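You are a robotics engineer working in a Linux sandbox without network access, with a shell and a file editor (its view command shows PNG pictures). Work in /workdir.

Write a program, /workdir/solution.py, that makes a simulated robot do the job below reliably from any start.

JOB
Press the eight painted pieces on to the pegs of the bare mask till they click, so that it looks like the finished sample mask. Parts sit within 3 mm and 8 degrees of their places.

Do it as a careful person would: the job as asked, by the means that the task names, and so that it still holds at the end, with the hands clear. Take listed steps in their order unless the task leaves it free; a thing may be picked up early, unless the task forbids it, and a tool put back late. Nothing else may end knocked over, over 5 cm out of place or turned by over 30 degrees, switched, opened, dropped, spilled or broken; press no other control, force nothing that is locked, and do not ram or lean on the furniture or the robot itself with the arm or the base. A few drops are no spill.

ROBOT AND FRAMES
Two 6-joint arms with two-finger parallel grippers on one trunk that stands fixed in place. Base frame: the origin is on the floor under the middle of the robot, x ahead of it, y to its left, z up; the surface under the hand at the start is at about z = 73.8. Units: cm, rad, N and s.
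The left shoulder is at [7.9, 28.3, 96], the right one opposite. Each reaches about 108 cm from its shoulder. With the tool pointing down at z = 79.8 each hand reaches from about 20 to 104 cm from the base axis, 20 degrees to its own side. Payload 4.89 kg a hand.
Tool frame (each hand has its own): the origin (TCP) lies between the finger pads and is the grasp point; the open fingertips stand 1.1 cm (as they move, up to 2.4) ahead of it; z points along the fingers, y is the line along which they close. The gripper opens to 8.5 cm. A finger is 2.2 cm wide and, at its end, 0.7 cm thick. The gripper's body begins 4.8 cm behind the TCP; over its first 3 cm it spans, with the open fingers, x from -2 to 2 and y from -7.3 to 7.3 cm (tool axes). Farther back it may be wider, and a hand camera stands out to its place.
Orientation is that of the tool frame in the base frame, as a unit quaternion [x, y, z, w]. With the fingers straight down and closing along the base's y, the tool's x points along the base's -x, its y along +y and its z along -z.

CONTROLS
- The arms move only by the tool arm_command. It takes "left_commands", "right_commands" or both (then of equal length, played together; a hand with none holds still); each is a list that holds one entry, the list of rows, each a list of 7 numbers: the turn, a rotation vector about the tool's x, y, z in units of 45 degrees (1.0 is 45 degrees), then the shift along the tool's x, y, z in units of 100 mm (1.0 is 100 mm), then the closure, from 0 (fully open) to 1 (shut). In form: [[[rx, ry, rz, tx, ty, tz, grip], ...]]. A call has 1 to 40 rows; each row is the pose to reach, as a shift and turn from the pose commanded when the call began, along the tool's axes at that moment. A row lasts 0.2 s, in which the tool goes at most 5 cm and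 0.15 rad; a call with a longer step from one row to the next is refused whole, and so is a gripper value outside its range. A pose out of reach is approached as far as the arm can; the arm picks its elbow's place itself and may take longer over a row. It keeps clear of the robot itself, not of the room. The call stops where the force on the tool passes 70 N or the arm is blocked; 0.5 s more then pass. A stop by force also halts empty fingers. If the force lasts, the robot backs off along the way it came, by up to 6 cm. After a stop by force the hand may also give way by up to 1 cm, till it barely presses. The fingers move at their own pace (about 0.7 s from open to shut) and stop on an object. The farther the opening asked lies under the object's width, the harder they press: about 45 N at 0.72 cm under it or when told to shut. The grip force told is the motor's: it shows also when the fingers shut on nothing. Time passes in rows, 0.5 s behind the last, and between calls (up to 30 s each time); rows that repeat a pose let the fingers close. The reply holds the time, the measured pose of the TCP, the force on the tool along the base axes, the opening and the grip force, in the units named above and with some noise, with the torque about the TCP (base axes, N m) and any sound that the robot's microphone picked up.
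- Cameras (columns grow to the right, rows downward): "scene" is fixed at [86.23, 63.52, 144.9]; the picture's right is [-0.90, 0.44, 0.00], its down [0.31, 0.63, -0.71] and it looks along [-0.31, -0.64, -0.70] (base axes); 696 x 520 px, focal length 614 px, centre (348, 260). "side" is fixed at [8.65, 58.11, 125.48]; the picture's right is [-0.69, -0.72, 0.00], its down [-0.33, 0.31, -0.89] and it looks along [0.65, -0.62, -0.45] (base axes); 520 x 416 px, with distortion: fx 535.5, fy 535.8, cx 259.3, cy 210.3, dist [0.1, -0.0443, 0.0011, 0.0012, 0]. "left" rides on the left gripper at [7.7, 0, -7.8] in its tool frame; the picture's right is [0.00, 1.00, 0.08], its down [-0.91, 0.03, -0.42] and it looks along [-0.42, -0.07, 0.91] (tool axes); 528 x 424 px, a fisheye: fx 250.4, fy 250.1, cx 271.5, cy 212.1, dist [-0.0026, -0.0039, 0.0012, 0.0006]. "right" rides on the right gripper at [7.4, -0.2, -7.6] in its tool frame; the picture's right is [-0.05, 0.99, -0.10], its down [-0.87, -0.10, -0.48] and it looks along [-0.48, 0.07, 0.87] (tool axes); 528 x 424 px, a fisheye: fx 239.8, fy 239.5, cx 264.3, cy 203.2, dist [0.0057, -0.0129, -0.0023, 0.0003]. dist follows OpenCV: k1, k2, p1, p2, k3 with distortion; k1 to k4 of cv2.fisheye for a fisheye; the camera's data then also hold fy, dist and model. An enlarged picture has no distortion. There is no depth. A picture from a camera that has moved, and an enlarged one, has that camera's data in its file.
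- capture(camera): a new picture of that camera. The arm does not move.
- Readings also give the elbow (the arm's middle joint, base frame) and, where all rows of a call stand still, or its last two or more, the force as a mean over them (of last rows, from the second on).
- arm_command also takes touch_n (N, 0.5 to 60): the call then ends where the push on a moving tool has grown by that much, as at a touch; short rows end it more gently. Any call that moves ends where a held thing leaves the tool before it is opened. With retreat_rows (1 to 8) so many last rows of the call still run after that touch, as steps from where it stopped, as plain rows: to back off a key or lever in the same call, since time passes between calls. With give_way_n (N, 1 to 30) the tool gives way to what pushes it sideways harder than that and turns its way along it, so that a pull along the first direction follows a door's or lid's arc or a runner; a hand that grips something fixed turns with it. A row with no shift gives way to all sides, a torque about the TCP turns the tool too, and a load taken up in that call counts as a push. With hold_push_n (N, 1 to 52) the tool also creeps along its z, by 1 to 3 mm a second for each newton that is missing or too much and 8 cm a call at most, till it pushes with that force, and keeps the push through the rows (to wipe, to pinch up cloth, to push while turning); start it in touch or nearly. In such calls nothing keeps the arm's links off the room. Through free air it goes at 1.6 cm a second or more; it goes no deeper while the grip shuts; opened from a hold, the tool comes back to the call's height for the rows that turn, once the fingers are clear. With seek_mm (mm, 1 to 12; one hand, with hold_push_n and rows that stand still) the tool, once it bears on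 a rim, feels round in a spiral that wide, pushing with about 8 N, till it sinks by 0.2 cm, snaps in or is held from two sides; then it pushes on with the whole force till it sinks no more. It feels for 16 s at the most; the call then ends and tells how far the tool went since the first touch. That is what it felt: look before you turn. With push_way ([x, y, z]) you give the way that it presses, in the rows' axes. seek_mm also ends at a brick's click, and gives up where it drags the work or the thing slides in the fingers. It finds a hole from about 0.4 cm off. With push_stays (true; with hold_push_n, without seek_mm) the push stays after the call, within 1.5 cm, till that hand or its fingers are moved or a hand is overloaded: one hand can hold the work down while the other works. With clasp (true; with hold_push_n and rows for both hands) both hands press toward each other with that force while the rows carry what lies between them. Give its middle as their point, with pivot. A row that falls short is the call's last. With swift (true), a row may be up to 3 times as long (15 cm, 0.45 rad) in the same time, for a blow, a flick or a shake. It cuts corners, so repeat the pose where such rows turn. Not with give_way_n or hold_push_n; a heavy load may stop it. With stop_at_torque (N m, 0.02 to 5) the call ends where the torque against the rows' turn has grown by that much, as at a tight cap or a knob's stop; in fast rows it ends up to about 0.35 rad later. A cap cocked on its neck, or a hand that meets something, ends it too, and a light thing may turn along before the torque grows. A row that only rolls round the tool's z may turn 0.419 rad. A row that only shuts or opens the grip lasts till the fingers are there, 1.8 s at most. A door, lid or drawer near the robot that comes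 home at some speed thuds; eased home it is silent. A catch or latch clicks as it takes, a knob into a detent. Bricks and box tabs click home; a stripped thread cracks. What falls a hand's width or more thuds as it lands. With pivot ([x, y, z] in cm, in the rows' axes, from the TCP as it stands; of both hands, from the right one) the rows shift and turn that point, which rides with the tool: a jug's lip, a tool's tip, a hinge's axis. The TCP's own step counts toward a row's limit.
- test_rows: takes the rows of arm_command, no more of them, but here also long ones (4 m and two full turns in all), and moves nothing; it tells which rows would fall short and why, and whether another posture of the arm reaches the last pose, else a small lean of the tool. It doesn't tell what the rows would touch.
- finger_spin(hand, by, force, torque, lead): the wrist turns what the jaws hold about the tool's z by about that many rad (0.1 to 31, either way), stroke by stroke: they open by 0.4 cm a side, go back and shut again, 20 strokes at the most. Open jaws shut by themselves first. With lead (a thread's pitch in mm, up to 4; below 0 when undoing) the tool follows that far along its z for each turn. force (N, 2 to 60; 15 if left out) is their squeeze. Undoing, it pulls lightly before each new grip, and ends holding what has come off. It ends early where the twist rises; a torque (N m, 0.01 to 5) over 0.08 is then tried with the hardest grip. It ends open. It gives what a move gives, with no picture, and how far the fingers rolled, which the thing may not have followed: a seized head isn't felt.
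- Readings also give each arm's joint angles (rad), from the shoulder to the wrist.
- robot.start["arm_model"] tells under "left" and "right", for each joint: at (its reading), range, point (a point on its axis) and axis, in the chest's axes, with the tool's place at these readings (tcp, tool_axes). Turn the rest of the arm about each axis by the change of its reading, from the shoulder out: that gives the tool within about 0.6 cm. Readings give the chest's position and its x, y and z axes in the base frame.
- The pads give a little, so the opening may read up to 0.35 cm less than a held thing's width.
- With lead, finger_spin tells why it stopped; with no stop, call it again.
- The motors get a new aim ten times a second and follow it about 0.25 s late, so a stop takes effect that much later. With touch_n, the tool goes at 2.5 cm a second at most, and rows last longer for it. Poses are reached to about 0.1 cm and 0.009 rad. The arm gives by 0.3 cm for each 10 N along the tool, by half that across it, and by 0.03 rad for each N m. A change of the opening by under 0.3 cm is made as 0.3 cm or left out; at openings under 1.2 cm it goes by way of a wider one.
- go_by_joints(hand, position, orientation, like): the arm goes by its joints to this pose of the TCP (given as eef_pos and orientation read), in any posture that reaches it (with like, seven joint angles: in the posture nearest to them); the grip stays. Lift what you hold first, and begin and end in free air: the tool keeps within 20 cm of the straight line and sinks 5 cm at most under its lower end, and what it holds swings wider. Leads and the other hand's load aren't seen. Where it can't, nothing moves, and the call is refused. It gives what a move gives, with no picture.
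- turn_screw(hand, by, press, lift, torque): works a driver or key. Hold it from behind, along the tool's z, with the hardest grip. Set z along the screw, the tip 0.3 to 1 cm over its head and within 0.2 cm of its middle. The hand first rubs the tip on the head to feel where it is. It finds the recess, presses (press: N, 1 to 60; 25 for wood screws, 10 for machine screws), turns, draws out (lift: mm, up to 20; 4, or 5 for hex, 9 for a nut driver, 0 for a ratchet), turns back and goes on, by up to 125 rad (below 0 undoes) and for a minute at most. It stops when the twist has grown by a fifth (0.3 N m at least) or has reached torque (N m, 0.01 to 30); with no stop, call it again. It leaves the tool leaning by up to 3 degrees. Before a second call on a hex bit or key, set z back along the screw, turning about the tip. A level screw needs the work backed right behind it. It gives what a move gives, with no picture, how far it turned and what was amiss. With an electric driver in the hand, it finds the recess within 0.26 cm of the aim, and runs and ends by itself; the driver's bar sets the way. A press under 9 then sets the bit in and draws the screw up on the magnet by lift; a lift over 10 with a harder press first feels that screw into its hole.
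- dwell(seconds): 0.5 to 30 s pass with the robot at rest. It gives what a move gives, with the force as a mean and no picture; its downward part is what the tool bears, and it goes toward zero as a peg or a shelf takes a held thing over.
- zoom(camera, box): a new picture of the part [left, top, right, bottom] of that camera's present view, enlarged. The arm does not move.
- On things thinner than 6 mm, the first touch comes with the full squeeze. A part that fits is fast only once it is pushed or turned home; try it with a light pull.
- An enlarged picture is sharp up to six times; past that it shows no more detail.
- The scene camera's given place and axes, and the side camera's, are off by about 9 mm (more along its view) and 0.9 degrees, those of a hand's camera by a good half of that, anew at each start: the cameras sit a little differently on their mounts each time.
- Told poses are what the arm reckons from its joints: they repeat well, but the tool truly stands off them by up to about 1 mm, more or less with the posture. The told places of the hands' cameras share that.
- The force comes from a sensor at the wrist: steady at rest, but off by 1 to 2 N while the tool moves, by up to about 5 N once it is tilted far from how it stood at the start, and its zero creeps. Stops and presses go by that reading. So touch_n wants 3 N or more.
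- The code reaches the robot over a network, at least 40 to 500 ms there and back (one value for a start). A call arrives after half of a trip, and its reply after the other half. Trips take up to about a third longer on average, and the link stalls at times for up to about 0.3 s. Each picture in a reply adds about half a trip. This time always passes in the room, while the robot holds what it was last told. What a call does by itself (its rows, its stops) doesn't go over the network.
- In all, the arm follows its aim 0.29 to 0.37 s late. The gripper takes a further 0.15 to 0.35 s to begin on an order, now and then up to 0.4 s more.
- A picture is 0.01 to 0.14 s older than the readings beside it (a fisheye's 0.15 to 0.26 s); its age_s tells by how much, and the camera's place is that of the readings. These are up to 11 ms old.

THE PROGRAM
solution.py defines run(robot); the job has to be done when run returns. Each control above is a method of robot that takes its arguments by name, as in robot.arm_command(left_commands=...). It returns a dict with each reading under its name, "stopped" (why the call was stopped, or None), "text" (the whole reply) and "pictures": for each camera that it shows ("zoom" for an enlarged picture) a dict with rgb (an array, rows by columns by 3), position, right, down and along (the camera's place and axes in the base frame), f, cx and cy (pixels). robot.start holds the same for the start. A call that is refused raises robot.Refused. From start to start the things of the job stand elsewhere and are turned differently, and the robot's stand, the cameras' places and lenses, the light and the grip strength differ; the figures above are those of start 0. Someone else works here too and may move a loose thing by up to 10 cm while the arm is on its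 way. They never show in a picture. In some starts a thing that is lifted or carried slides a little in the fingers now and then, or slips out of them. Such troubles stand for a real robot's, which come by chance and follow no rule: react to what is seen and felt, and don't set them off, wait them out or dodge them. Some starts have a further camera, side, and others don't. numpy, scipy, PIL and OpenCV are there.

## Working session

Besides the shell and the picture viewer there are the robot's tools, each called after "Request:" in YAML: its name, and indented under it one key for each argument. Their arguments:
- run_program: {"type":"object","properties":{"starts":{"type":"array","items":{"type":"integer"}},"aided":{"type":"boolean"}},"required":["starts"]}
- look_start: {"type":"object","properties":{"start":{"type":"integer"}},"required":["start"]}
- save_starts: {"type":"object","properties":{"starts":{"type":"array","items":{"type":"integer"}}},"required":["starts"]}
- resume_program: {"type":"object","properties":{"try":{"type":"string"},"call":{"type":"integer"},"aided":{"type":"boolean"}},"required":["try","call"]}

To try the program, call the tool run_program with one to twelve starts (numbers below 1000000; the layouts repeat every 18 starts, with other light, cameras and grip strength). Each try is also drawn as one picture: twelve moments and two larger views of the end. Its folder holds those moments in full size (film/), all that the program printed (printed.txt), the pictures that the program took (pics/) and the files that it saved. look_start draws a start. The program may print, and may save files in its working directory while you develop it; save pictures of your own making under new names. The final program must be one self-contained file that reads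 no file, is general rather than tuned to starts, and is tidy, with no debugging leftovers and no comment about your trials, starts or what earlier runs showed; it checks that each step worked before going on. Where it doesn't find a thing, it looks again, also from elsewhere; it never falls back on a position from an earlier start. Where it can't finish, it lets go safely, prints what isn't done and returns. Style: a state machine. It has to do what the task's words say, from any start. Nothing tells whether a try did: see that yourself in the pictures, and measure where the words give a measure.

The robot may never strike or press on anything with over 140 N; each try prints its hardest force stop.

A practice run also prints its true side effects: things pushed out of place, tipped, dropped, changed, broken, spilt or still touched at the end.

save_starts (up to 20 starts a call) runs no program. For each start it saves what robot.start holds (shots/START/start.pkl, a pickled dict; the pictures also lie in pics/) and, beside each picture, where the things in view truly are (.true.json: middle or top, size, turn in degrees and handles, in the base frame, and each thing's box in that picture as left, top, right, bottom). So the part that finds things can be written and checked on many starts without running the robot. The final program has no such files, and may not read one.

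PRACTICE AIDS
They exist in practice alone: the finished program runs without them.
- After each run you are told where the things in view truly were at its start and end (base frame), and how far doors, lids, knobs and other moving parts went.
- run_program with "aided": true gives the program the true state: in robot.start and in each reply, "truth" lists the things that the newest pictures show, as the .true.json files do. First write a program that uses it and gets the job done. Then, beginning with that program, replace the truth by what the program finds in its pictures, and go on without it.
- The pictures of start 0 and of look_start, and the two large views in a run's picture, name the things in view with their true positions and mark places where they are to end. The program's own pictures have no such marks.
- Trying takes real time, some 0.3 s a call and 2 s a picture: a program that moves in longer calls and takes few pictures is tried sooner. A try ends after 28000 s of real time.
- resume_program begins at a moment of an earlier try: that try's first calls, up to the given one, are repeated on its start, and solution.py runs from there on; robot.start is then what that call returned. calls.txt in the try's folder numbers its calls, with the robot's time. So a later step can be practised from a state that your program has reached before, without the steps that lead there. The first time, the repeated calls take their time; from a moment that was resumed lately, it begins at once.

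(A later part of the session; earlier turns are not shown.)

```bash
cd /workdir && cat src/10_base.py src/20_shapes.py src/40_arm.py
```

```text
"""Press the eight painted pieces on to the pegs of the bare mask.

Lengths are in cm, angles in rad, forces in N; poses are 4x4 matrices.
"""
import re
from collections import Counter
from dataclasses import dataclass
from enum import Enum, auto
from itertools import product

import cv2
import numpy as np
from scipy import ndimage
from scipy.optimize import least_squares
from scipy.spatial import cKDTree
from scipy.spatial.transform import Rotation
from scipy.special import softmax

TABLE_GUESS = 73.8
UP = np.array([0.0, 0.0, 1.0])


# ---------------------------------------------------------------- geometry

def rigid(shift=(0, 0, 0), turn=(0, 0, 0)):
    pose = np.eye(4)
    pose[:3, :3] = cv2.Rodrigues(np.array(turn, float))[0]
    pose[:3, 3] = shift
    return pose


def flat(x, y, z=0.0, yaw=0.0):
    return rigid((x, y, z), (0, 0, yaw))


def inverse(pose):
    return np.linalg.inv(pose)


def apply(pose, points):
    return np.asarray(points, float) @ pose[:3, :3].T + pose[:3, 3]


def turn_of(pose):
    return Rotation.from_matrix(pose[:3, :3]).as_rotvec()


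def yaw_of(pose):
    return np.arctan2(pose[1, 0], pose[0, 0])


def tilt_of(pose):
    return np.arccos(np.clip(pose[2, 2], -1, 1))


def raised(pose, height):
    return flat(0, 0, height) @ pose


def norm(vectors):
    return np.linalg.norm(vectors, axis=-1)


def unit(vectors):
    return vectors / (norm(vectors)[..., None] + 1e-12)


def apart(pose, other):
    """Horizontal distance between two poses."""
    return norm(pose[:2, 3] - other[:2, 3])


def at_height(points, z=0.0):
    points = np.asarray(points, float)
    return np.concatenate([points, np.full(points.shape[:-1] + (1,), z)], -1)


def polar(radius, angle):
    return np.stack([radius * np.cos(angle), radius * np.sin(angle)], -1)


def circle(count, radius=1.0):
    return polar(radius, np.arange(count) * 2 * np.pi / count)


def grid(xs, ys):
    return np.stack(np.meshgrid(xs, ys, indexing="ij"), -1)


def span(reach, step):
    count = int(np.ceil(reach / step - 1e-9))
    return np.arange(-count, count + 1) * step


def walk(line, step, closed=False):
    """Evenly spaced points of a polyline and its right-hand normals there."""
    line = np.asarray(line, float)
    if closed:
        line = np.vstack([line, line[:1]])
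    run_length = np.r_[0, np.cumsum(norm(np.diff(line, axis=0)))]
    stops = np.linspace(0, run_length[-1], max(2, round(run_length[-1] / step) + 1))
    knots = np.stack([np.interp(stops, run_length, line[:, k]) for k in (0, 1)], -1)
    middles = (stops[1:] + stops[:-1]) / 2
    points = np.stack([np.interp(middles, run_length, line[:, k]) for k in (0, 1)], -1)
    return points, unit(np.diff(knots, axis=0))[:, ::-1] * (1, -1)


# ------------------------------------------------------------ the mask kit
# Drawings of the painted faces at nominal size; the kit's true size is measured.

HOLE_RADIUS = 0.33
PEG_PROFILE = np.array([(0.29, 0.07), (0.29, 0.96), (0.2, 1.1)])  # (radius, height)
BRIGHTNESS, WARMTH = 0, 1  # picture channels in which edges are sought


@dataclass
class Edges:
    """Points on edges; the normals point to where the channel is higher."""
    points: np.ndarray
    normals: np.ndarray
    channels: np.ndarray

    @staticmethod
    def planar(points, normals, channel):
        return Edges(at_height(points), at_height(normals), np.full(len(points), channel))

    def __add__(self, other):
        return Edges(np.vstack([self.points, other.points]),
                     np.vstack([self.normals, other.normals]),
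                     np.r_[self.channels, other.channels])

    def __getitem__(self, keep):
        return Edges(self.points[keep], self.normals[keep], self.channels[keep])


class Shape:
    """A flat part. Its origin lies on the painted face, with z out of that face."""

    def __init__(self, name, outline, thickness, holes, strokes, light, period, pen=0.14):
        self.name, self.thickness, self.light, self.period = name, thickness, light, period
        self.outline = np.asarray(outline, float)
        self.holes = np.array(holes, float).reshape(-1, 2)
        self.radius = norm(self.outline).max()
        self.rim, self.rim_normals = walk(self.outline, self.radius / 10, closed=True)
        self.corners = np.vstack([at_height(self.rim), at_height(self.rim, -thickness)])
        self.marks = self._marks(strokes, pen)
        paint = np.vstack([walk(stroke, 0.05)[0] for stroke in strokes])
        spots = grid(*[span(self.radius, np.sqrt(self.radius) / 7)] * 2).reshape(-1, 2)
        spots = spots @ flat(0, 0, yaw=0.4)[:2, :2]
        self.body = spots[self.depth(spots) > 0.1]
        self.plain = self.body[(cKDTree(paint).query(self.body)[0] > pen)
                               & (self._off_holes(self.body) > 0.08)]
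        self.paint = paint[(self.depth(paint) > 0.08) & (self._off_holes(paint) > 0.08)][::4]
        self.bores = (self.holes[:, None] + circle(8, 0.2)).reshape(-1, 2)
        wall, outward = walk(self.outline, self.radius / 12, closed=True)
        sheets = [(at_height(self.body), UP), (at_height(self.body, -thickness), -UP)] + [
            (at_height(wall, -z), at_height(outward)) for z in np.linspace(0.1, thickness - 0.1, 6)]
        self.skin = np.vstack([points for points, _ in sheets])
        self.skin_normals = np.vstack([np.broadcast_to(way, p.shape) for p, way in sheets])

    def flip(self, scale):
        """The half turn about the mirror line, which swaps the face and the back."""
        lengthwise = self.depth(self.rim * (1, -1)).min() > -0.05
        return rigid(-self.thickness * scale * UP, (np.pi, 0, 0) if lengthwise else (0, np.pi, 0))

    def depth(self, points):
        """How far the points lie inside the outline (below zero: outside)."""
        contour = self.outline.astype(np.float32)
        return np.array([cv2.pointPolygonTest(contour, (float(x), float(y)), True)
                         for x, y in points])

    def yaws(self, step):
        return np.arange(0, self.period, step) if self.period else np.zeros(1)

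    def _off_holes(self, points):
        return norm(points[:, None] - self.holes).min(1, initial=np.inf) - HOLE_RADIUS

    def _marks(self, strokes, pen):
        """The edges of the painted strokes and of the holes."""
        sign = -1 if self.light else 1
        points, normals = [], []
        for stroke in strokes:
            middle, across = walk(stroke, 0.16)
            for side in (across, -across):
                edge = middle + side * pen / 2
                keep = (self.depth(edge) > 0.1) & (self._off_holes(edge) > 0.1)
                points.append(edge[keep])
                normals.append(sign * side[keep])
            if len(stroke) == 2:
                dense = walk(stroke, 0.005)[0]
                ends = dense[self.depth(dense) > 0][[0, -1]]
                keep = np.repeat(np.flatnonzero((self.depth(ends) > 0.1) | self.light), 2)
                points.append(ends[keep])
                normals.append(sign * unit(ends - ends[::-1])[keep])
        for hole in self.holes:
            points.append(hole + circle(16, HOLE_RADIUS))
            normals.append(circle(16))
        return Edges.planar(np.vstack(points), np.vstack(normals), BRIGHTNESS)


def stripes(count, reach, low, high):
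    return [np.array([(x, low), (x, high)]) for x in np.linspace(-reach, reach, count)]


def rounded(corners):
    return ndimage.gaussian_filter1d(walk(corners, 0.05, closed=True)[0], 3, axis=0, mode="wrap")


def brow_outline():
    x = np.linspace(-4.2, 4.2, 29)
    middle, side = np.c_[x, 0.5 - x ** 2 / 18], 0.8 * unit(np.c_[-x / 9, -np.ones(29)])
    cap = middle[-1] + polar(0.8, np.arctan2(*side[-1, ::-1]) + np.linspace(0, np.pi, 12)[1:-1])
    return np.vstack([middle + side, cap, (middle - side)[::-1], cap[::-1] * (-1, 1)])


def mask_outline():
    y = -12.83 * np.cos(np.linspace(0, np.pi, 400))
    face = 7.425 * (1 - (np.abs(y) / 12.9) ** 2.215) ** 0.834
    lobe = (8.4, 0.5) + circle(200) * (2.09, 3.65)
    lobe = np.roll(lobe, 100, axis=0)
    lobe = lobe[lobe[:, 0] > np.interp(lobe[:, 1], y, face)]
    side = np.c_[face, y]
    half = np.vstack([side[y < lobe[0, 1]], lobe, side[y > lobe[-1, 1]]])
    return np.vstack([half, half[::-1] * (-1, 1)])


def mask_strokes():
    way = np.linspace(0.1, 1, 150)
    spiral = polar(0.18 + 1.32 * way, np.radians(105) + (way - 1) * 4 * np.pi)
    chevron = np.array([(-1.2, 0.755), (0, 0), (1.2, 0.755)])
    return [spiral + (-4.175, -2.515), spiral + (4.18, -2.515),
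            chevron + (0, -10.59), chevron + (0, -11.49)]


RING = polar(1.0, np.linspace(0, 2 * np.pi, 73))
MASK = Shape("mask", mask_outline(), 1.7, [], mask_strokes(), False, 2 * np.pi, pen=0.16)
EYE = Shape("eye", circle(48, 1.6), 1.2, [(0, 0)], [RING * 0.635, RING * 1.275], False, 0)
EAR = Shape("ear", circle(48) * (2.7, 1.1), 1.2, [(-1.3, 0), (1.3, 0)],
            stripes(4, 1.955, -0.885, 0.885), False, np.pi)
MOUTH = Shape("mouth", circle(48) * (2.8, 1.3), 1.2, [(-1.5, 0), (1.5, 0)],
              stripes(9, 2.235, -1.05, 1.05), True, np.pi)
NOSE = Shape("nose", rounded([(-3.3, -1.6), (3.3, -0.8), (3.3, 0.8), (-3.3, 1.6)]), 1.8,
             [(-1.8, 0), (1.8, 0)], stripes(4, 2.38, -1.25, 1.25), False, 2 * np.pi)
BROW = Shape("brow", brow_outline(), 1.2, [(-3, 0), (3, 0)],
             stripes(9, 4.02, -1.03, 1.06), True, 2 * np.pi)
CREST = Shape("crest", rounded([(-2.2, -0.9), (2.2, -0.9), (2.2, 0.1), (0, 2.1), (-2.2, 0.1)]),
              1.2, [(-0.9, 0), (0.9, 0)], stripes(9, 1.77, -0.61, 1.69), True, 2 * np.pi)

# Where the pieces belong on the mask (shape, x, y, yaw), in an order that leaves the fingers room.
SEATS = ((EYE, -3.9, 2.0, 0), (EYE, 3.9, 2.0, 0), (BROW, 0, 5.7, 0), (CREST, 0, 9.3, 0),
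         (MOUTH, 0, -7.5, 0), (NOSE, 0, -1.2, np.pi / 2),
         (EAR, -8.8, 0.5, np.pi / 2), (EAR, 8.8, 0.5, np.pi / 2))

# The mask is told by the part of its face that no piece covers.
MASK.body = MASK.body[np.all(
    [shape.depth((MASK.body - (x, y)) @ flat(0, 0, yaw=yaw)[:2, :2]) < -0.4
     for shape, x, y, yaw in SEATS], axis=0)]

# Where the fingers get a firm hold: x, y and the yaw of the pads.
FIRM_HOLDS = {EYE: [(0, 0, 0)], EAR: [(0, 0, 0)], MOUTH: [(0, 0, 0)], BROW: [(0, 0.5, 0)],
              NOSE: [(0, 0, 0), (0, 0, np.pi / 2)], CREST: [(0, -0.3, np.pi / 2), (0, 0.6, 0)]}


def peg_edges(pegs, camera):
    """The silhouettes of pegs for a camera whose place is given in the mask's drawing."""
    normals = np.tile(circle(12), (len(pegs), 1))
    feet = np.repeat(pegs, 12, axis=0)
    lean = ((feet - camera[:2]) * normals).sum(1) / camera[2]
    radius, height = PEG_PROFILE[np.argmax(PEG_PROFILE @ [np.ones(len(lean)), lean], axis=0)].T
    return Edges(np.c_[feet + normals * radius[:, None], height], at_height(-normals),
                 np.full(len(feet), WARMTH))


def rim_edges(camera):
    """The mask's rim; where the camera faces its side, the bevel hides a little of the paint."""
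    points, normals = walk(MASK.outline, 0.4, closed=True)
    facing = ((camera[:2] - points) * normals).sum(1) / camera[2]
    bevel = np.interp(facing, (0.15, 0.5), (0, 0.08))
    return Edges.planar(points - normals * bevel[:, None], normals, WARMTH)


# -------------------------------------------------------------------- arms

FULL_GAP = 8.5
SIDEWAYS_GIVE, UPWARD_GIVE = 0.025, 0.055  # of the arm, in cm for each newton
POINT_DOWN = rigid(turn=(0, np.pi, 0))


class Arm:
    """One arm: its readings, its reach, its moves and its camera."""

    def __init__(self, robot, name):
        self.robot, self.name, self.reply = robot, name, robot.start
        self.side = 1 if name == "left" else -1
        self.opening, self.heard = FULL_GAP, []
        self.camera_fix = np.eye(4)
        self.picture = robot.start["pictures"].get(name) or robot.capture(
            camera=name)["pictures"][name]
        self.mount = inverse(self.pose) @ View(self.picture, self).told
        model = robot.start["arm_model"][name]
        point, axis = np.array(model["point"]), np.array(model["axis"])
        self.base = point[0] + robot.start["chest position"]
        self.upper_arm = norm(np.cross(point[3] - point[1], axis[1]))
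        self.forearm = norm(np.cross(point[4] - point[3], axis[1]))
        self.sideways = abs((point[5] - point[0]) @ axis[1])
        self.wrist = abs((point[6] - point[5]) @ axis[5])
        self.hand = abs((model["tcp"] - point[5]) @ axis[6])
        self.roll_limit = model["range"][6][1]

    def reading(self, what):
        return np.array(self.reply[f"{self.name}_{what}"], float)

    @property
    def pose(self):
        return rigid(self.reading("eef_pos"),
                     Rotation.from_quat(self.reading("orientation")).as_rotvec())

    @property
    def gap(self):
        return float(self.reading("finger_gap"))

    @property
    def holds(self):
        return self.opening == 0 and self.gap > 0.8

    @property
    def force(self):
        return self.reading("contact_force")

    @property
    def camera(self):
        """The camera's place in the tool frame."""
        return (self.mount @ self.camera_fix)[:3, 3]

    def _wrist(self, places, pointing):
        """The wrist's centre, the axis of the elbow and that of the wrist's middle joint."""
        centre = places - self.hand * pointing
        out = centre - self.base
        heading = np.arctan2(out[..., 1], out[..., 0]) + self.side * np.arcsin(
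            np.minimum(1, self.sideways / norm(out[..., :2])))
        hinge = at_height(polar(1.0, heading + np.pi / 2))
        return centre, hinge, unit(np.cross(pointing, hinge))

    def joints(self, poses):
        """For tool poses: points along the wrist and forearm, the unused reach and the roll."""
        pointing, across = poses[..., :3, 2], poses[..., :3, 0]
        third, hinge, link = self._wrist(poses[..., :3, 3], pointing)
        second = third - self.wrist * link
        first = second + self.side * self.sideways * hinge
        spare = self.upper_arm + self.forearm - norm(first - self.base)
        roll = np.arctan2((np.cross(across, link) * pointing).sum(-1), -(link * across).sum(-1))
        bend = np.sqrt(np.maximum(spare * (self.forearm - spare / 4), 0))
        elbow = (first + self.base) / 2 + bend[..., None] * UP
        links = [third, second, first, 0.75 * first + 0.25 * elbow, (first + elbow) / 2]
        return np.stack(links, -2), spare, roll

    def reaches(self, poses, spare_length=0.7, spare_roll=0.1):
        _, spare, roll = self.joints(poses)
        hinge = self._wrist(poses[..., :3, 3], poses[..., :3, 2])[1]
        wrist_bent = np.abs((hinge * poses[..., :3, 2]).sum(-1)) < 0.75
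        return ((spare > spare_length) & (spare < 58) & wrist_bent
                & (np.abs(roll) < self.roll_limit - spare_roll))

    def within_reach(self, pose):
        """The pose, drawn towards the shoulder as far as is needed."""
        inward = at_height(unit((self.base - pose[:3, 3])[:2]))
        for _ in range(3):
            pose = rigid(inward * max(0.0, 0.7 - self.joints(pose)[1])) @ pose
        return pose

    def between(self, start, goal, step=4.0, swing=0.12):
        """Poses on the straight way to the goal, rolling the way that the wrist allows."""
        ends = np.array([start, goal])
        rolls = self.joints(ends)[2]
        angle = max(norm(turn_of(inverse(start) @ goal)), abs(rolls[1] - rolls[0]))
        count = int(max(norm(goal[:3, 3] - start[:3, 3]) / step, angle / swing)) + 1
        while True:
            share = np.linspace(0, 1, count + 1)
            mix = np.c_[1 - share, share]
            places, pointing, roll = mix @ ends[:, :3, 3], unit(mix @ ends[:, :3, 2]), mix @ rolls
            link = self._wrist(places, pointing)[2]
            across = np.cross(link, pointing) * np.sin(roll)[:, None] - link * np.cos(roll)[:, None]
            poses = np.tile(np.eye(4), (count + 1, 1, 1))
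            poses[:, :3] = np.stack([across, np.cross(pointing, across), pointing, places], -1)
            steps = Rotation.from_matrix((inverse(poses[:-1]) @ poses[1:])[:, :3, :3])
            if steps.magnitude().max() < 1.15 * swing or count > 400:
                return poses[1:]
            count += 1 + count // 8

    def follow(self, poses, settle=0, **options):
        """Go through the poses. Gives why the move was stopped, or None."""
        poses, closure = list(poses) + [poses[-1]] * settle, 1 - self.opening / FULL_GAP
        start = self.pose
        while poses:
            rows = []
            for pose in poses[:40]:
                move = inverse(start) @ pose
                if rows and norm(turn_of(move)) > 2.8:
                    break
                rows.append(np.r_[turn_of(move) / (np.pi / 4), move[:3, 3] / 10, closure].tolist())
            self.reply = self.robot.arm_command(**{f"{self.name}_commands": [rows]}, **options)
            self.heard += re.findall(r"[a-z]+", str(self.reply.get("heard", "")))
            if self.reply["stopped"]:
                return self.reply["stopped"]
            start, poses = poses[len(rows) - 1], poses[len(rows):]
        return None

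    def move(self, goal, step=4.0, settle=0, **options):
        return self.follow(self.between(self.pose, goal, step), settle, **options)

    def push_down(self, force, shift=(0, 0, 0), **options):
        return self.follow([rigid(shift) @ self.pose], settle=7, hold_push_n=force,
                           push_way=(-self.pose[2, :3]).tolist(), **options)

    def ease(self, shift=(0, 0, 0)):
        """Take a push off again."""
        self.move(rigid(UPWARD_GIVE * max(self.force[2], 0) * UP + shift) @ self.pose, 0.5)

    def set_gap(self, gap):
        self.opening = float(np.clip(gap, 0, FULL_GAP))
        self.follow([self.pose])

    def rest(self):
        self.reply = self.robot.dwell(seconds=0.5)

    def weigh(self):
        self.follow([self.pose], settle=4)
        return -self.reading("mean force")[2]

    def capture(self):
        return View(self.robot.capture(camera=self.name)["pictures"][self.name], self)

    def zoom(self, points):
        """An enlarged picture that just holds the points."""
        lens = View(self.picture, self)
        lens.told = self.pose @ self.mount
        local = apply(inverse(lens.pose), points)
        slopes = np.clip(local[:, :2] / np.maximum(local[:, 2:], 1), -1.1, 1.1)
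        corners = at_height(grid(*np.array([slopes.min(0), slopes.max(0)]).T), 1.0)
        pixels = lens.project(apply(lens.pose, corners))
        low = np.array([pixels[0, :, 0].max(), pixels[:, 0, 1].max()])
        high = np.array([pixels[1, :, 0].min(), pixels[:, 1, 1].min()])
        half = np.clip((high - low) / 2 + 2, lens.size[0] / 12, lens.size / 2)
        middle = np.clip((low + high) / 2, half, lens.size - half)
        box = np.rint(np.r_[middle - half, middle + half]).astype(int).tolist()
        return View(self.robot.zoom(camera=self.name, box=box)["pictures"]["zoom"], self)

    def zoom_on(self, pose, radius):
        return self.zoom(apply(pose, at_height(circle(12, radius))))

    def looking_at(self, point, distance, roll=0.0, lean=(0.0, 0.0), aside=0.0):
        """A tool pose whose camera sees the point from that far. The tool leans (sideways,
        outward) against the way from the shoulder; `aside` puts the point off the middle."""
        out = point - self.base
        pose = (flat(0, 0, yaw=np.arctan2(out[1], out[0])) @ rigid(turn=(lean[0], -lean[1], 0))
                @ flat(0, 0, yaw=roll) @ POINT_DOWN)
        sight = distance * unit(np.array([-0.1, aside, 1.0]))
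        return rigid(point) @ pose @ rigid(-self.camera - sight)
```

```bash
cd /workdir && cat dev/t_plan.py dev/t_why.py dev/exp5.py tools/ld.py; cat mk.sh; cat tools/g.sh
```

```text
import sys,time; sys.path.insert(0,'/workdir/tools')
from ld import *
S=core(); ims=[]
for d in sys.argv[1:]:
    w,arms,D=world_of(S,d); pl=[]
    for p in w.pieces:
        t0=time.time(); r=S.plan_piece(w,arms,p); T=p.pose@r.grip.pose; j=r.arm.joints(T)
        if r.cost>.9:
            print(d,p.shape.name,p.pose[:2,3].round(0),'cost %.2f'%r.cost,r.arm.name,'w %.1f lean %.2f spare %.1f roll %.1f'%(r.grip.width,np.arccos(-T[2,2].clip(-1,1)),j[1],j[2]),r.direct,'t %.1f'%(time.time()-t0)); pl.append((r.arm,T,r.grip.width+1.6))
    ims.append(draw(S,w,pl))
show(ims,2 if len(ims)<5 else 3)
import sys,time; sys.path.insert(0,'/workdir/tools')
from ld import *
S=core(); ims=[]
for d,n,x in (('011_start3','crest',102),('013_start13','mouth',100),('013_start13','ear',79),('013_start13','brow',83)):
    w,arms,D=world_of(S,d)
    p=min([p for p in w.pieces if p.shape.name==n],key=lambda p:abs(p.pose[0,3]-x)); room=w.room(without=p)
    R=[]
    for c,arm,g in S.seatings(w,arms,room,p.shape):
        P=p.pose@S.alike(p.shape)@g.pose; k=S.picking(w,arm,room,P,g.width,True); R.append((k.min(),c,arm,P[k.argmin()],g))
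    pl=[]
    for k,c,arm,T,g in sorted(R,key=lambda r:r[0])[:2]:
        cl=[round(float(room.clearance(S.apply(T,S.box_points(b,1.))).min()),1) for b in S.finger_boxes(g.opening)+S.BODY_BOXES]
        print(d[9:],n,'pick %.2f seat %.2f'%(k,c),arm.name,'w %.1f lean %.2f'%(g.width,np.arccos(-T[2,2].clip(-1,1))),cl,room.clearance(arm.joints(T)[0]-5*S.UP).round(1))
        pl.append((arm,T,g.opening))
    if n!='brow':
        c=S.cells(p.pose[:3,3]); ims.append(cv2.resize(draw(S,w,pl[:1])[c[0]-130:c[0]+70,c[1]-100:c[1]+100],(450,450),interpolation=0))
show(ims,3)


def _choose(s):
    w = s.world
    if not hasattr(s, 'easy'):
        s.easy = [p for p in w.pieces if plan_piece(w, s.arms, p).cost < 1.0]
    todo = [p for p in w.pieces if all(p.shape is not q.shape or apart(p.pose, q.pose) > 9 for q in s.easy)]
    if not todo: return State.FINISH
    s.plan = min((plan_piece(w, s.arms, p) for p in todo), key=lambda p: p.cost)
    return State.APPROACH if np.isfinite(s.plan.cost) and s.visits[State.RECOVER] < 2 else State.FINISH
Job.choose = _choose
Job.report = lambda s: None
import pickle,cv2,numpy as np,sys,glob
sys.path.insert(0,'/workdir/tools'); sys.path.insert(0,'/workdir/dev')
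from mont import mont as _m
def load(d):
    D=pickle.load(open(f'/workdir/runs/{d}/log.pkl','rb'))
    for e in D['log']: e['pic']['rgb']=cv2.imdecode(e['pic']['rgb'],1)
    return D
def pics(D,tag,hand=None):
    return [e for e in D['log'] if e['tag'][0]==tag and (hand is None or e['tag'][1]==hand)]
def show(ims,cols,out='/workdir/tmp/a.png',labels=None,scale=1):
    _m([np.ascontiguousarray(np.clip(i,0,255).astype(np.uint8)[...,::-1] if i.ndim==3 else np.clip(i,0,255).astype(np.uint8)) for i in ims],cols,out,labels,scale)
import types
def core():
    m=types.ModuleType('core'); sys.modules['core']=m
    src=''.join(open(f).read() for f in sorted(glob.glob('/workdir/src/*.py')))
    open('/workdir/tmp/core.py','w').write(src)
    exec(compile(src,'/workdir/tmp/core.py','exec'),m.__dict__); return m
class FA:
    def __init__(s,n): s.name=n; s.camera_fix=np.eye(4)
def mkview(S,e,arm):
    r=e['read']; h=arm.name
    arm.pose=S.rigid(r[h+'_eef_pos'],S.Rotation.from_quat(r[h+'_orientation']).as_rotvec()); arm.gap=r[h+'_finger_gap']
    return S.View(e['pic'],arm)
np.set_printoptions(precision=3,suppress=True,linewidth=200)
def restore(S,e):
    st=e['st']; w=S.World(); w.mask,w.scale,w.table,w.calibrated=st['mask'],st['scale'],st['table'],True
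    for s,f in zip(w.seats,st['filled']): s.filled=f
    a=FA(e['tag'][1]); a.camera_fix=st['fix'][a.name]; v=mkview(S,e,a)
    J=S.Job.__new__(S.Job); J.world=w; J.arm=a; J.grip=None if st['grip'] is None else S.Grip(st['grip'],a.gap)
    J.seat=None if st['seat'] is None else w.seats[st['seat']]
    if st['piece']: J.plan=S.Plan(0,a,S.Piece(getattr(S,st['piece'][0].upper()),st['piece'][1],1),None,True)
    return J,v
def world_of(S,d,upto=None):
    D=load(d); s=int(d.split('start')[1]); L=D['log']
    e=[x for x in L if x['state']=='approach'][0]; J,_=restore(S,e); w=J.world
    class Rb: start=pickle.load(open(f'/workdir/shots/{s%18}/start.pkl','rb'))
    arms=[S.Arm(Rb,h) for h in('left','right')]; fa={h:FA(h) for h in('left','right')}
    for h in fa: fa[h].camera_fix=e['st']['fix'][h]
    V=[mkview(S,x,fa[x['tag'][1]]) for x in L if x['state']=='survey'][:8]
    w.chart=S.Chart(V,w.table); w.chart.erase(S.footprint(S.MASK,w.mask,w.scale),2.)
    for x in L:
        if x['state']=='approach':
            n,p=x['st']['piece']; sh=getattr(S,n.upper())
            if sh in w.missing_shapes() and all(S.apart(p,q.pose)>2 for q in w.pieces) and w.chart.things[tuple(S.cells(p[:3,3]))]: w.pieces.append(S.Piece(sh,p,1))
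    for p in w.pieces: w.chart.erase(S.footprint(p.shape,p.pose,w.scale),1.8)
    return w,arms,D
def explain(S,arm,room,T,gap):
    P=T[None]; return np.array([S.box_clearance(room,P,b,1.)[0] for b in S.finger_boxes(gap)+S.BODY_BOXES]).round(1),room.clearance(arm.joints(P)[0]-5*S.UP)[0].round(1),round(S.effort(arm,room,P,gap)[0],2)
def draw(S,w,plans=()):
    H=w.chart.heights.copy()
    for p in w.pieces: H[S.footprint(p.shape,p.pose,w.scale)]=1.2
    H[S.footprint(S.MASK,w.mask,w.scale)]=1.7
    im=cv2.applyColorMap(np.clip(H*7+15,0,255).astype(np.uint8),cv2.COLORMAP_JET)[...,::-1].copy()*(H>0)[...,None].astype(np.uint8)
    for arm,T,gap in plans:
        for b in S.finger_boxes(gap)+S.BODY_BOXES:
            c=np.array(np.meshgrid(*zip(*b))).reshape(3,-1).T; cv2.polylines(im,[cv2.convexHull(S.cells(S.apply(T,c))[:,::-1].copy())],True,(255,255,255),1)
        cv2.polylines(im,[S.cells(arm.joints(T)[0])[:,::-1].copy()],False,(255,0,255),2)
    return im
#!/bin/sh
cd /workdir
if [ "$1" = final ]; then cat src/*.py > solution.py; else cat src/*.py $1 dev/hook.py > solution.py; fi
python3 -c "import ast;ast.parse(open('solution.py').read())" && wc -l solution.py
#!/bin/sh
# run, piece regex, count
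python3 /workdir/tools/rep.py c $1 0 9999 3000 | grep -E "^[0-9]+ (CHOOSE|GRASP|PUT_DOWN) " | python3 -c "
import sys,re
last=''
for l in sys.stdin:
    l=re.sub(r'#\d+ arm_c [a-z]+ t=[\d.]+ |spare \S+ roll \S+ |stopped in row \d+ \(\w+ hand\):|; the commanded pose [^|]*|\{.touch_n.: \d\} ?','',l.strip())
    if ' CHOOSE ' in l: last=l; continue
    k,s,n=l.split()[:3]
    if not re.match('$2',n): continue
    if s=='GRASP':
        print(k,[p for p in last.split(' | ') if p.startswith('plan '+n)][-1][5:],'::',' | '.join(re.sub(r'F \[.*?, .*?, (.*?)\]',r'Fz\1',re.sub(r'^\[.*?, .*?, (.*?)\]',r'z\1',p)) for p in l.split(' | ')[1:])[:210])
    else: print('     ',l.split(' | ')[1][:75], 'thud' if 'thud' in l else '')
" | head -$3
```

```bash
cd /workdir && cat src/50_table.py && tools/g.sh 24_57 crest 4; tools/g.sh 24_3 crest 4;  tools/g.sh 24_21 crest 4; tools/g.sh 24_39 crest 4
```

```text
# --------------------------------------------------------------- the table

CELL = 0.25
CORNER = np.array([30.0, -70.0])
GROUND = CORNER + CELL * grid(np.arange(380), np.arange(600))
MIDDLE = np.array([70.0, 5.0])  # of the part of the table that the arms can work on
TINTS = np.array([(1, -1, 0), (-0.5, -0.5, 1), (1 / 3, 1 / 3, 1 / 3)]).T  # red, blue, light
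TABLE_SPREAD = np.array([0.05, 0.08, 0.35])  # how far grain and shadows change these


def cells(points):
    return np.clip(np.rint((points[..., :2] - CORNER) / CELL).astype(np.int32),
                   0, np.array(GROUND.shape[:2], np.int32) - 1)


def distance_to(region):
    """Each cell's distance from a region of cells (below zero: inside)."""
    outside, inside = (cv2.distanceTransform(part.astype(np.uint8), cv2.DIST_L2, 5)
                       for part in (~region, region))
    return np.clip(outside - inside + region - 0.5, -400, 400) * CELL


def opened(region, radius):
    """The region without its parts that are narrower than a disc of this radius."""
    return distance_to(distance_to(region) < -radius) < radius


def patches(region):
    labels, count = ndimage.label(region)
    return [GROUND[labels == k] for k in range(1, count + 1)]


def footprint(shape, pose, scale):
    region = np.zeros(GROUND.shape[:2], np.uint8)
    for depth in np.linspace(0, shape.thickness, 8):
        corners = cells(apply(pose, at_height(shape.outline, -depth) * scale))
        cv2.fillPoly(region, [corners[:, ::-1].copy()], 1)
    return region > 0


def cover(points, radius):
    """Centres of discs that together cover the points."""
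    centres = []
    while len(points):
        first = points[norm(points - points.mean(0)).argmax()]
        centres.append(points[norm(points - first) < 1.6 * radius].mean(0))
        points = points[(norm(points - centres[-1]) > radius) & (norm(points - first) > radius / 2)]
    return centres


def tints(view, table):
    """The cells that a view shows, and how their colour differs from the table's."""
    points, out = at_height(GROUND, table), (GROUND - view.origin[:2]) / 60
    seen = view.shows(points, 0.4) & (norm(out) < 1)
    colour = np.log(sample(view.smoothed(0.8), view.project(points)) + 8) @ TINTS
    tint = colour - np.median(colour[seen & (norm(GROUND - MIDDLE) < 35)], axis=0)
    trend = np.dstack([at_height(out, 1.0), norm(out) ** 2])
    for _ in range(2):
        bare = seen & (norm(tint / TABLE_SPREAD) < 1)
        tint = colour - trend @ np.linalg.lstsq(trend[bare][::9], colour[bare][::9], rcond=None)[0]
    return seen, tint


class Chart:
    """What stands on the table and how high it may be, carved out from overview pictures."""

    def __init__(self, views, table):
        seen, tint = map(np.array, zip(*[tints(view, table) for view in views]))
        teal = seen & (tint[..., 0] < -0.25) & (tint[..., 1] > 0.2)
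        self.teal = teal.sum(0) > 0.5 * seen.sum(0)
        bare = [opened(part, 0.5) for part in seen & (norm(tint / TABLE_SPREAD) < 1.6)]
        self._sights = np.stack([bare, seen], -1).astype(np.float32)
        self._cameras = [view.origin - table * UP for view in views]
        free, shown = self._votes(1.0)
        behind_edge = np.maximum.accumulate(opened(free > 0.5 * shown, 2.0), axis=0)
        self.things = behind_edge & (free < 0.4 * shown)
        self.heights = np.zeros(GROUND.shape[:2])
        standing = behind_edge & seen.any(0)
        for level in range(1, 32, 2):
            free, shown = self._votes(level)
            standing &= free < np.where(shown > 3.5, 1.5, 0.5)
            self.heights[distance_to(standing) < 0.5] = level + 2
        self.wide = opened(self.things, 4.0)
        self._flatten_boards()
        self._lean_back_easels()

    def _votes(self, level):
        """For each cell of a raised plane: in how many views the bare table shows through it,
        and in how many it is seen."""
        total = 0
        for sight, camera in zip(self._sights, self._cameras):
            shrink = 1 - level / camera[2]
            row, column = (camera[:2] - CORNER) / CELL * (1 - shrink)
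            total += cv2.warpAffine(sight, np.array([(shrink, 0, column), (0, shrink, row)]),
                                    sight.shape[1::-1])
        return total.transpose(2, 0, 1)

    def _flatten_boards(self):
        """Carving leaves a hump over boards and mats; wide things that are mostly low are flat."""
        flat_things = opened(self.teal, 3.5)
        labels, count = ndimage.label(opened(~opened(~self.things, 1.5), 5.0))
        for label in range(1, count + 1):
            if np.percentile(self.heights[labels == label], 30) < 10:
                flat_things |= labels == label
        self.heights[(distance_to(flat_things) < 1.5) & (self.heights > 3)] = 3

    def _lean_back_easels(self):
        """The cameras can't carve behind the foot of an easel, so let wide things slope."""
        rows = np.arange(len(GROUND))[:, None]
        depth = (rows - np.maximum.accumulate(rows * ~self.things, axis=0)) * CELL
        slope = np.where(distance_to(self.wide) < 2.5, 3 + 2 * np.floor(depth), np.inf)
        self.heights = np.minimum(self.heights, slope)

    def mask_spots(self):
        """Middles of the large teal patches, those of the mask's size first."""
        area = cv2.contourArea(MASK.outline.astype(np.float32)) / CELL ** 2
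        whole = ndimage.binary_fill_holes(~opened(~self.teal, 1.5))
        found = sorted(patches(opened(whole, 3.5)), key=lambda p: abs(np.log(len(p) / area)))
        return [patch.mean(0) for patch in found[:3]]

    def _small_things(self):
        return patches(opened(self.things & (distance_to(self.wide) > 0.7), 0.3))

    def lone_spots(self):
        """Middles of the things that are about as large as a piece."""
        return [patch.mean(0) for patch in self._small_things() if 4 < len(patch) * CELL ** 2 < 36]

    def cluster_spots(self):
        """Spots that cover what may be several small things side by side."""
        return [spot for patch in self._small_things() if len(patch) * CELL ** 2 > 4
                for spot in cover(patch, 4.0)]

    def erase(self, region, margin):
        """Forget a thing whose true shape is known."""
        near = distance_to(region) < margin
        self.heights[near], self.things[near] = 0, False


class Room:
    """Tells how far points are, sideways, from anything that reaches up to them."""
    LEVELS = np.r_[np.arange(0, 4.4, 0.2), np.arange(5, 35, 2)]

    def __init__(self, heights, table):
        self.table = table
        tops = np.unique(heights)
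        kinds, self.layer_of = np.unique(np.searchsorted(tops, self.LEVELS, "right") - 1,
                                         return_inverse=True)
        self.layers = np.array([distance_to(heights > top) for top in tops[kinds]], np.float32)

    def clearance(self, points):
        level = np.maximum(np.searchsorted(self.LEVELS, points[..., 2] - self.table) - 1, 0)
        cell = cells(points)
        return self.layers[self.layer_of[level], cell[..., 0], cell[..., 1]]
6 crest [102. 0.9] cost 4.886 left w 4.584 lean 0.65 DETOUR :: z77.03 Fz-0.1 gap 6.23 0.1 | z77.12 Fz0.6 gap 0.0 67.7 STOP  the held thing left the tool
6 crest [102. 0.8] cost 3.518 right w 3.74 lean 0.8 DETOUR :: z76.83 Fz1.1 gap 5.32 0.0 | z76.84 Fz1.0 gap 3.64 20.6 | z81.83 Fz0.6 gap 3.64 20.5
      release [70.1 -1.2 76.8] lean 0.8 tilt 0.002 drop 0.0 crowd [0.] 
11 crest [70. -1.1] cost 0.103 left w 3.056 lean 0.0 direct :: z76.71 Fz0.4 gap 4.64 0.1 | z76.71 Fz0.3 gap 3.0 20.9 | z81.78 Fz-0.3 gap 3.0 20.5
6 crest [102. 0.8] cost 3.519 right w 3.738 lean 0.8 DETOUR :: z76.63 Fz-0.2 gap 5.33 0.1 | z76.65 Fz0.0 gap 3.64 81.5 | z81.65 Fz-1.3 gap 3.64 81.7
      release [70.1 -1.1 76.7] lean 0.8 tilt 0.003 drop 0.0 crowd [0.] 
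11 crest [70.1 -1.] cost 0.105 left w 3.054 lean 0.0 direct :: z76.58 Fz0.3 gap 4.63 0.0 | z76.59 Fz0.3 gap 2.99 81.9 | z81.62 Fz-0.4 gap 2.99 81.5
6 crest [101.9 0.9] cost 3.515 right w 3.74 lean 0.8 DETOUR :: z76.85 Fz0.3 gap 5.33 0.0 | z76.86 Fz0.1 gap 3.65 58.0 | z81.74 Fz-0.1 gap 3.65 58.4
      release [70. -1.1 76.9] lean 0.8 tilt 0.002 drop 0.0 crowd [0.] 
11 crest [70. -1.] cost 0.103 left w 3.056 lean 0.0 direct :: z76.77 Fz0.1 gap 4.65 0.2 | z76.77 Fz0.1 gap 3.0 57.8 | z81.77 Fz-1.0 gap 3.0 57.4
```

```bash
cd /workdir && cat dev/hook.py; cat tools/rep.py; ls runs/024_start57 runs/024_start57/film | head -40
```

```text
import pickle as _pk, time as _tm, traceback as _tb
_LOG = []; _F = open('dbg.txt', 'w'); np.set_printoptions(precision=3, suppress=True, linewidth=200); _X = {}
def dbg(*a):
    _F.write(' '.join(str(round(float(x), 3)) if isinstance(x, (float, np.floating)) else str(x) for x in a) + '\n'); _F.flush()
def pstr(T): return f"{T[:3,3].round(2)} {np.degrees(turn_of(T)).round(1)}"
class _Rob:
    def __init__(s, r): s._r = r; s.start = r.start; s.Refused = r.Refused; s.n = 0; s.last = r.start; s._note('start', r.start); s.truth = {}
    def _note(s, tag, r):
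        for c, p in r.get('pictures', {}).items():
            p = dict(p); p['rgb'] = cv2.imencode('.png', p['rgb'])[1]
            J = _X.get('job'); w = J and J.world
            st = J and dict(mask=w.mask, scale=w.scale, table=w.table, fix={a.name: a.camera_fix for a in J.arms}, filled=[x.filled for x in w.seats], grip=J.grip and J.grip.pose.copy(), seat=J.seat and w.seats.index(J.seat), piece=J.plan and (J.plan.piece.shape.name, J.plan.piece.pose))
            _LOG.append(dict(tag=tag, state=_X.get('state'), st=st, n=s.n, cam=c, pic=p, read={k: v for k, v in s.last.items() if k not in ('pictures', 'text', 'truth', 'arm_model')}, truth=r.get('truth')))
    def __getattr__(s, k):
        def call(**kw):
            r = getattr(s._r, k)(**kw); s.n += 1
            if k in ('capture', 'zoom'):
                s._note((k, kw['camera']), r); dbg(f'   #{s.n} {k} {kw["camera"]} {kw.get("box","")} pic{len(_LOG)-1}'); s.truth = r.get('truth', s.truth)
            elif 'time_s' in r:
                s.last = r; h = s.h = 'left' if 'left_commands' in kw else 'right' if 'right_commands' in kw else getattr(s, 'h', 'left')
                dbg(f'   #{s.n} {k[:5]} {h} t={r["time_s"]}', r[h + '_eef_pos'], 'F', r[h + '_contact_force'], 'gap', r[h + '_finger_gap'], r[h + '_gripper_force'], {a: np.round(b,1).tolist() for a, b in kw.items() if 'commands' not in a} or '', 'HEARD ' + str(r['heard']) if r.get('heard') else '', ('TOUCH' if 'as much as was asked' in r['stopped'] else 'STOP ' + r['stopped']) if r['stopped'] else '')
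            return r
        return call
def _wrap(owner, name, after):
    get = owner.get if isinstance(owner, dict) else lambda n: getattr(owner, n)
    f = get(name)
    def g(*a, **k):
        r = f(*a, **k); after(r, *a, **k); return r
    owner.__setitem__(name, g) if isinstance(owner, dict) else setattr(owner, name, g)
def _state(name):
    f = getattr(Job, name)
    def g(s):
        _X['job'] = s; _X['state'] = name; dbg('==', name.upper(), s.plan.piece.shape.name if s.plan else '', 'cpu %.0f' % _tm.process_time()); return f(s)
    setattr(Job, name, g)
for _s in State:
    if _s is not State.END: _state(_s.name.lower())
_G = globals()
def _a(r, view, shape, scale, guess, *a, **k):
    if _X['state'] != 'find_pieces': dbg('  refine', shape.name, 'q', r.quality, 'd', pstr(inverse(guess) @ r.pose))
_wrap(_G, 'refine_piece', _a)
_wrap(_G, 'find_piece', lambda r, view, shape, *a, **k: r.quality > .45 and dbg('  find', shape.name, 'q', r.quality, pstr(r.pose)))
_wrap(_G, 'find_mask', lambda r, *a, **k: dbg('  findmask q', r.quality, pstr(r.pose)))
def _a(r, view, edges, scale, guess, *a, **k):
    if _tb.extract_stack(limit=3)[0].name == 'track_mask': dbg('  track q', r.quality, len(r.edges.points) if r.edges else 0, 'd', pstr(inverse(guess) @ r.pose))
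_wrap(_G, 'fit', _a)
_wrap(_G, 'calibrate', lambda r, *a: dbg('  CAL', pstr(r[0]), 'scale', r[1], 'table', r[0][2, 3] - 1.7 * r[1], 'misfit', r[3], [pstr(x) for x in r[2].values()]))
def _a(r, world, arms, piece):
    T = piece.pose @ r.grip.pose; j = r.arm.joints(T)
    dbg('  plan', piece.shape.name, piece.pose[:2, 3].round(1), 'cost', r.cost, r.arm.name, 'w', r.grip.width, 'lean', np.arccos(-T[2, 2].clip(-1, 1)), 'spare', j[1], 'roll', j[2], 'direct' if r.direct else 'DETOUR', 'FALLEN tilt %.0f right %.2f' % (np.degrees(tilt_of(piece.pose)), righting(r.grip.pose).min()) if piece.fallen else '')
_wrap(_G, 'plan_piece', _a)
_wrap(_G, 'fit_lump', lambda r, l, c, shape, *a: dbg('  lump', len(l), l.mean(0).round(1), shape.name, r.quality, 'tilt %.0f' % np.degrees(tilt_of(r.pose))))
_wrap(_G, 'plan_release', lambda r, w, arms, h, shape, grip: dbg('  release', r[:3, 3].round(1), 'lean', np.arccos(-r[2, 2].clip(-1, 1)), 'tilt', tilt_of(r @ inverse(grip.pose)), 'drop', apply(r @ inverse(grip.pose), shape.corners * w.scale)[:, 2].min() - w.table, 'crowd', crowding(h, w.room(), r[None], grip.opening)))
_run = run
def run(robot):
    try: _run(_Rob(robot))
    except Exception: dbg(_tb.format_exc()); print(_tb.format_exc()[-600:])
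    dbg('cpu', _tm.process_time())
    _pk.dump(dict(log=_LOG), open('log.pkl', 'wb'))
import sys,glob,re,collections
def short(d,lo=0,hi=999,w=420,calls=False):
    L=[]
    for l in open(d+'/dbg.txt'):
        l=re.sub(r'\s+',' ',l).strip().replace('[ ','[').replace(' ]',']')
        if l.startswith('=='): L.append(re.sub(r' cpu \d+','',l[3:]))
        elif not l.startswith('#') or calls or 'STOP' in l: L[-1]+=' | '+l
        elif 'HEARD' in l: L[-1]+=' | '+l.split()[0]+' '+l[l.index('HEARD'):]
    for k,l in enumerate(L):
        if lo<=k<=hi: print(k,l[:w])
def summ(d):
    t=open(d+'/dbg.txt').read()
    ab=dict(SURVEY='S',FIND_MASK='m',CALIBRATE='K',FIND_PIECES='f',FIND_FALLEN='',CHOOSE=' ',APPROACH='a',GRASP='g',CARRY='c',ALIGN='l',FOLLOW_MASK='M',SET_ON='s',INSPECT='i',PRESS='p',PUT_DOWN='D',RECOVER='R',FINAL_CHECK='F',FINISH='.')
    seq=''.join(ab.get(a,'<'+a+'>') if a!='APPROACH' else b[:2].upper()+':' for a,b in re.findall(r'^== (\w+) (\w*)',t,re.M))
    cal=re.findall(r'scale (\S+) table (\S+) misfit (\S+)',t)
    snaps=[(re.search(r"hold_push_n': (\d+)",l) or [0,'-'])[1]+('' if 'HEARD snap ' in l else l[l.index('HEARD')+5:].strip()[:12]) for l in t.split('\n') if 'HEARD' in l]
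    print(d[5:],seq.replace('gclsipi','+'),cal,'snap',' '.join(snaps),re.findall(r'^cpu (\d+)',t,re.M),'TRACEBACK' if 'Traceback' in t else '')
if __name__=='__main__':
    if sys.argv[1]=='s':
        for d in sorted(glob.glob('runs/*'),key=lambda d:int(d[5:].split('_')[0])):
            if int(d[5:].split('_')[0])>=int(sys.argv[2]): summ(d)
    else: short('runs/%03d_start%s'%(int(sys.argv[2].split('_')[0]),sys.argv[2].split('_')[1]),*map(int,sys.argv[3:]),calls=sys.argv[1]=='c')
runs/024_start57:
calls.txt
dbg.txt
film
film.png
log.pkl
pics
printed.txt
solution.py

runs/024_start57/film:
00_0s.png
01_18s.png
02_36s.png
03_51s.png
04_71s.png
05_98s.png
06_121s.png
07_148s.png
08_181s.png
09_205s.png
10_243s.png
11_284s.png
```

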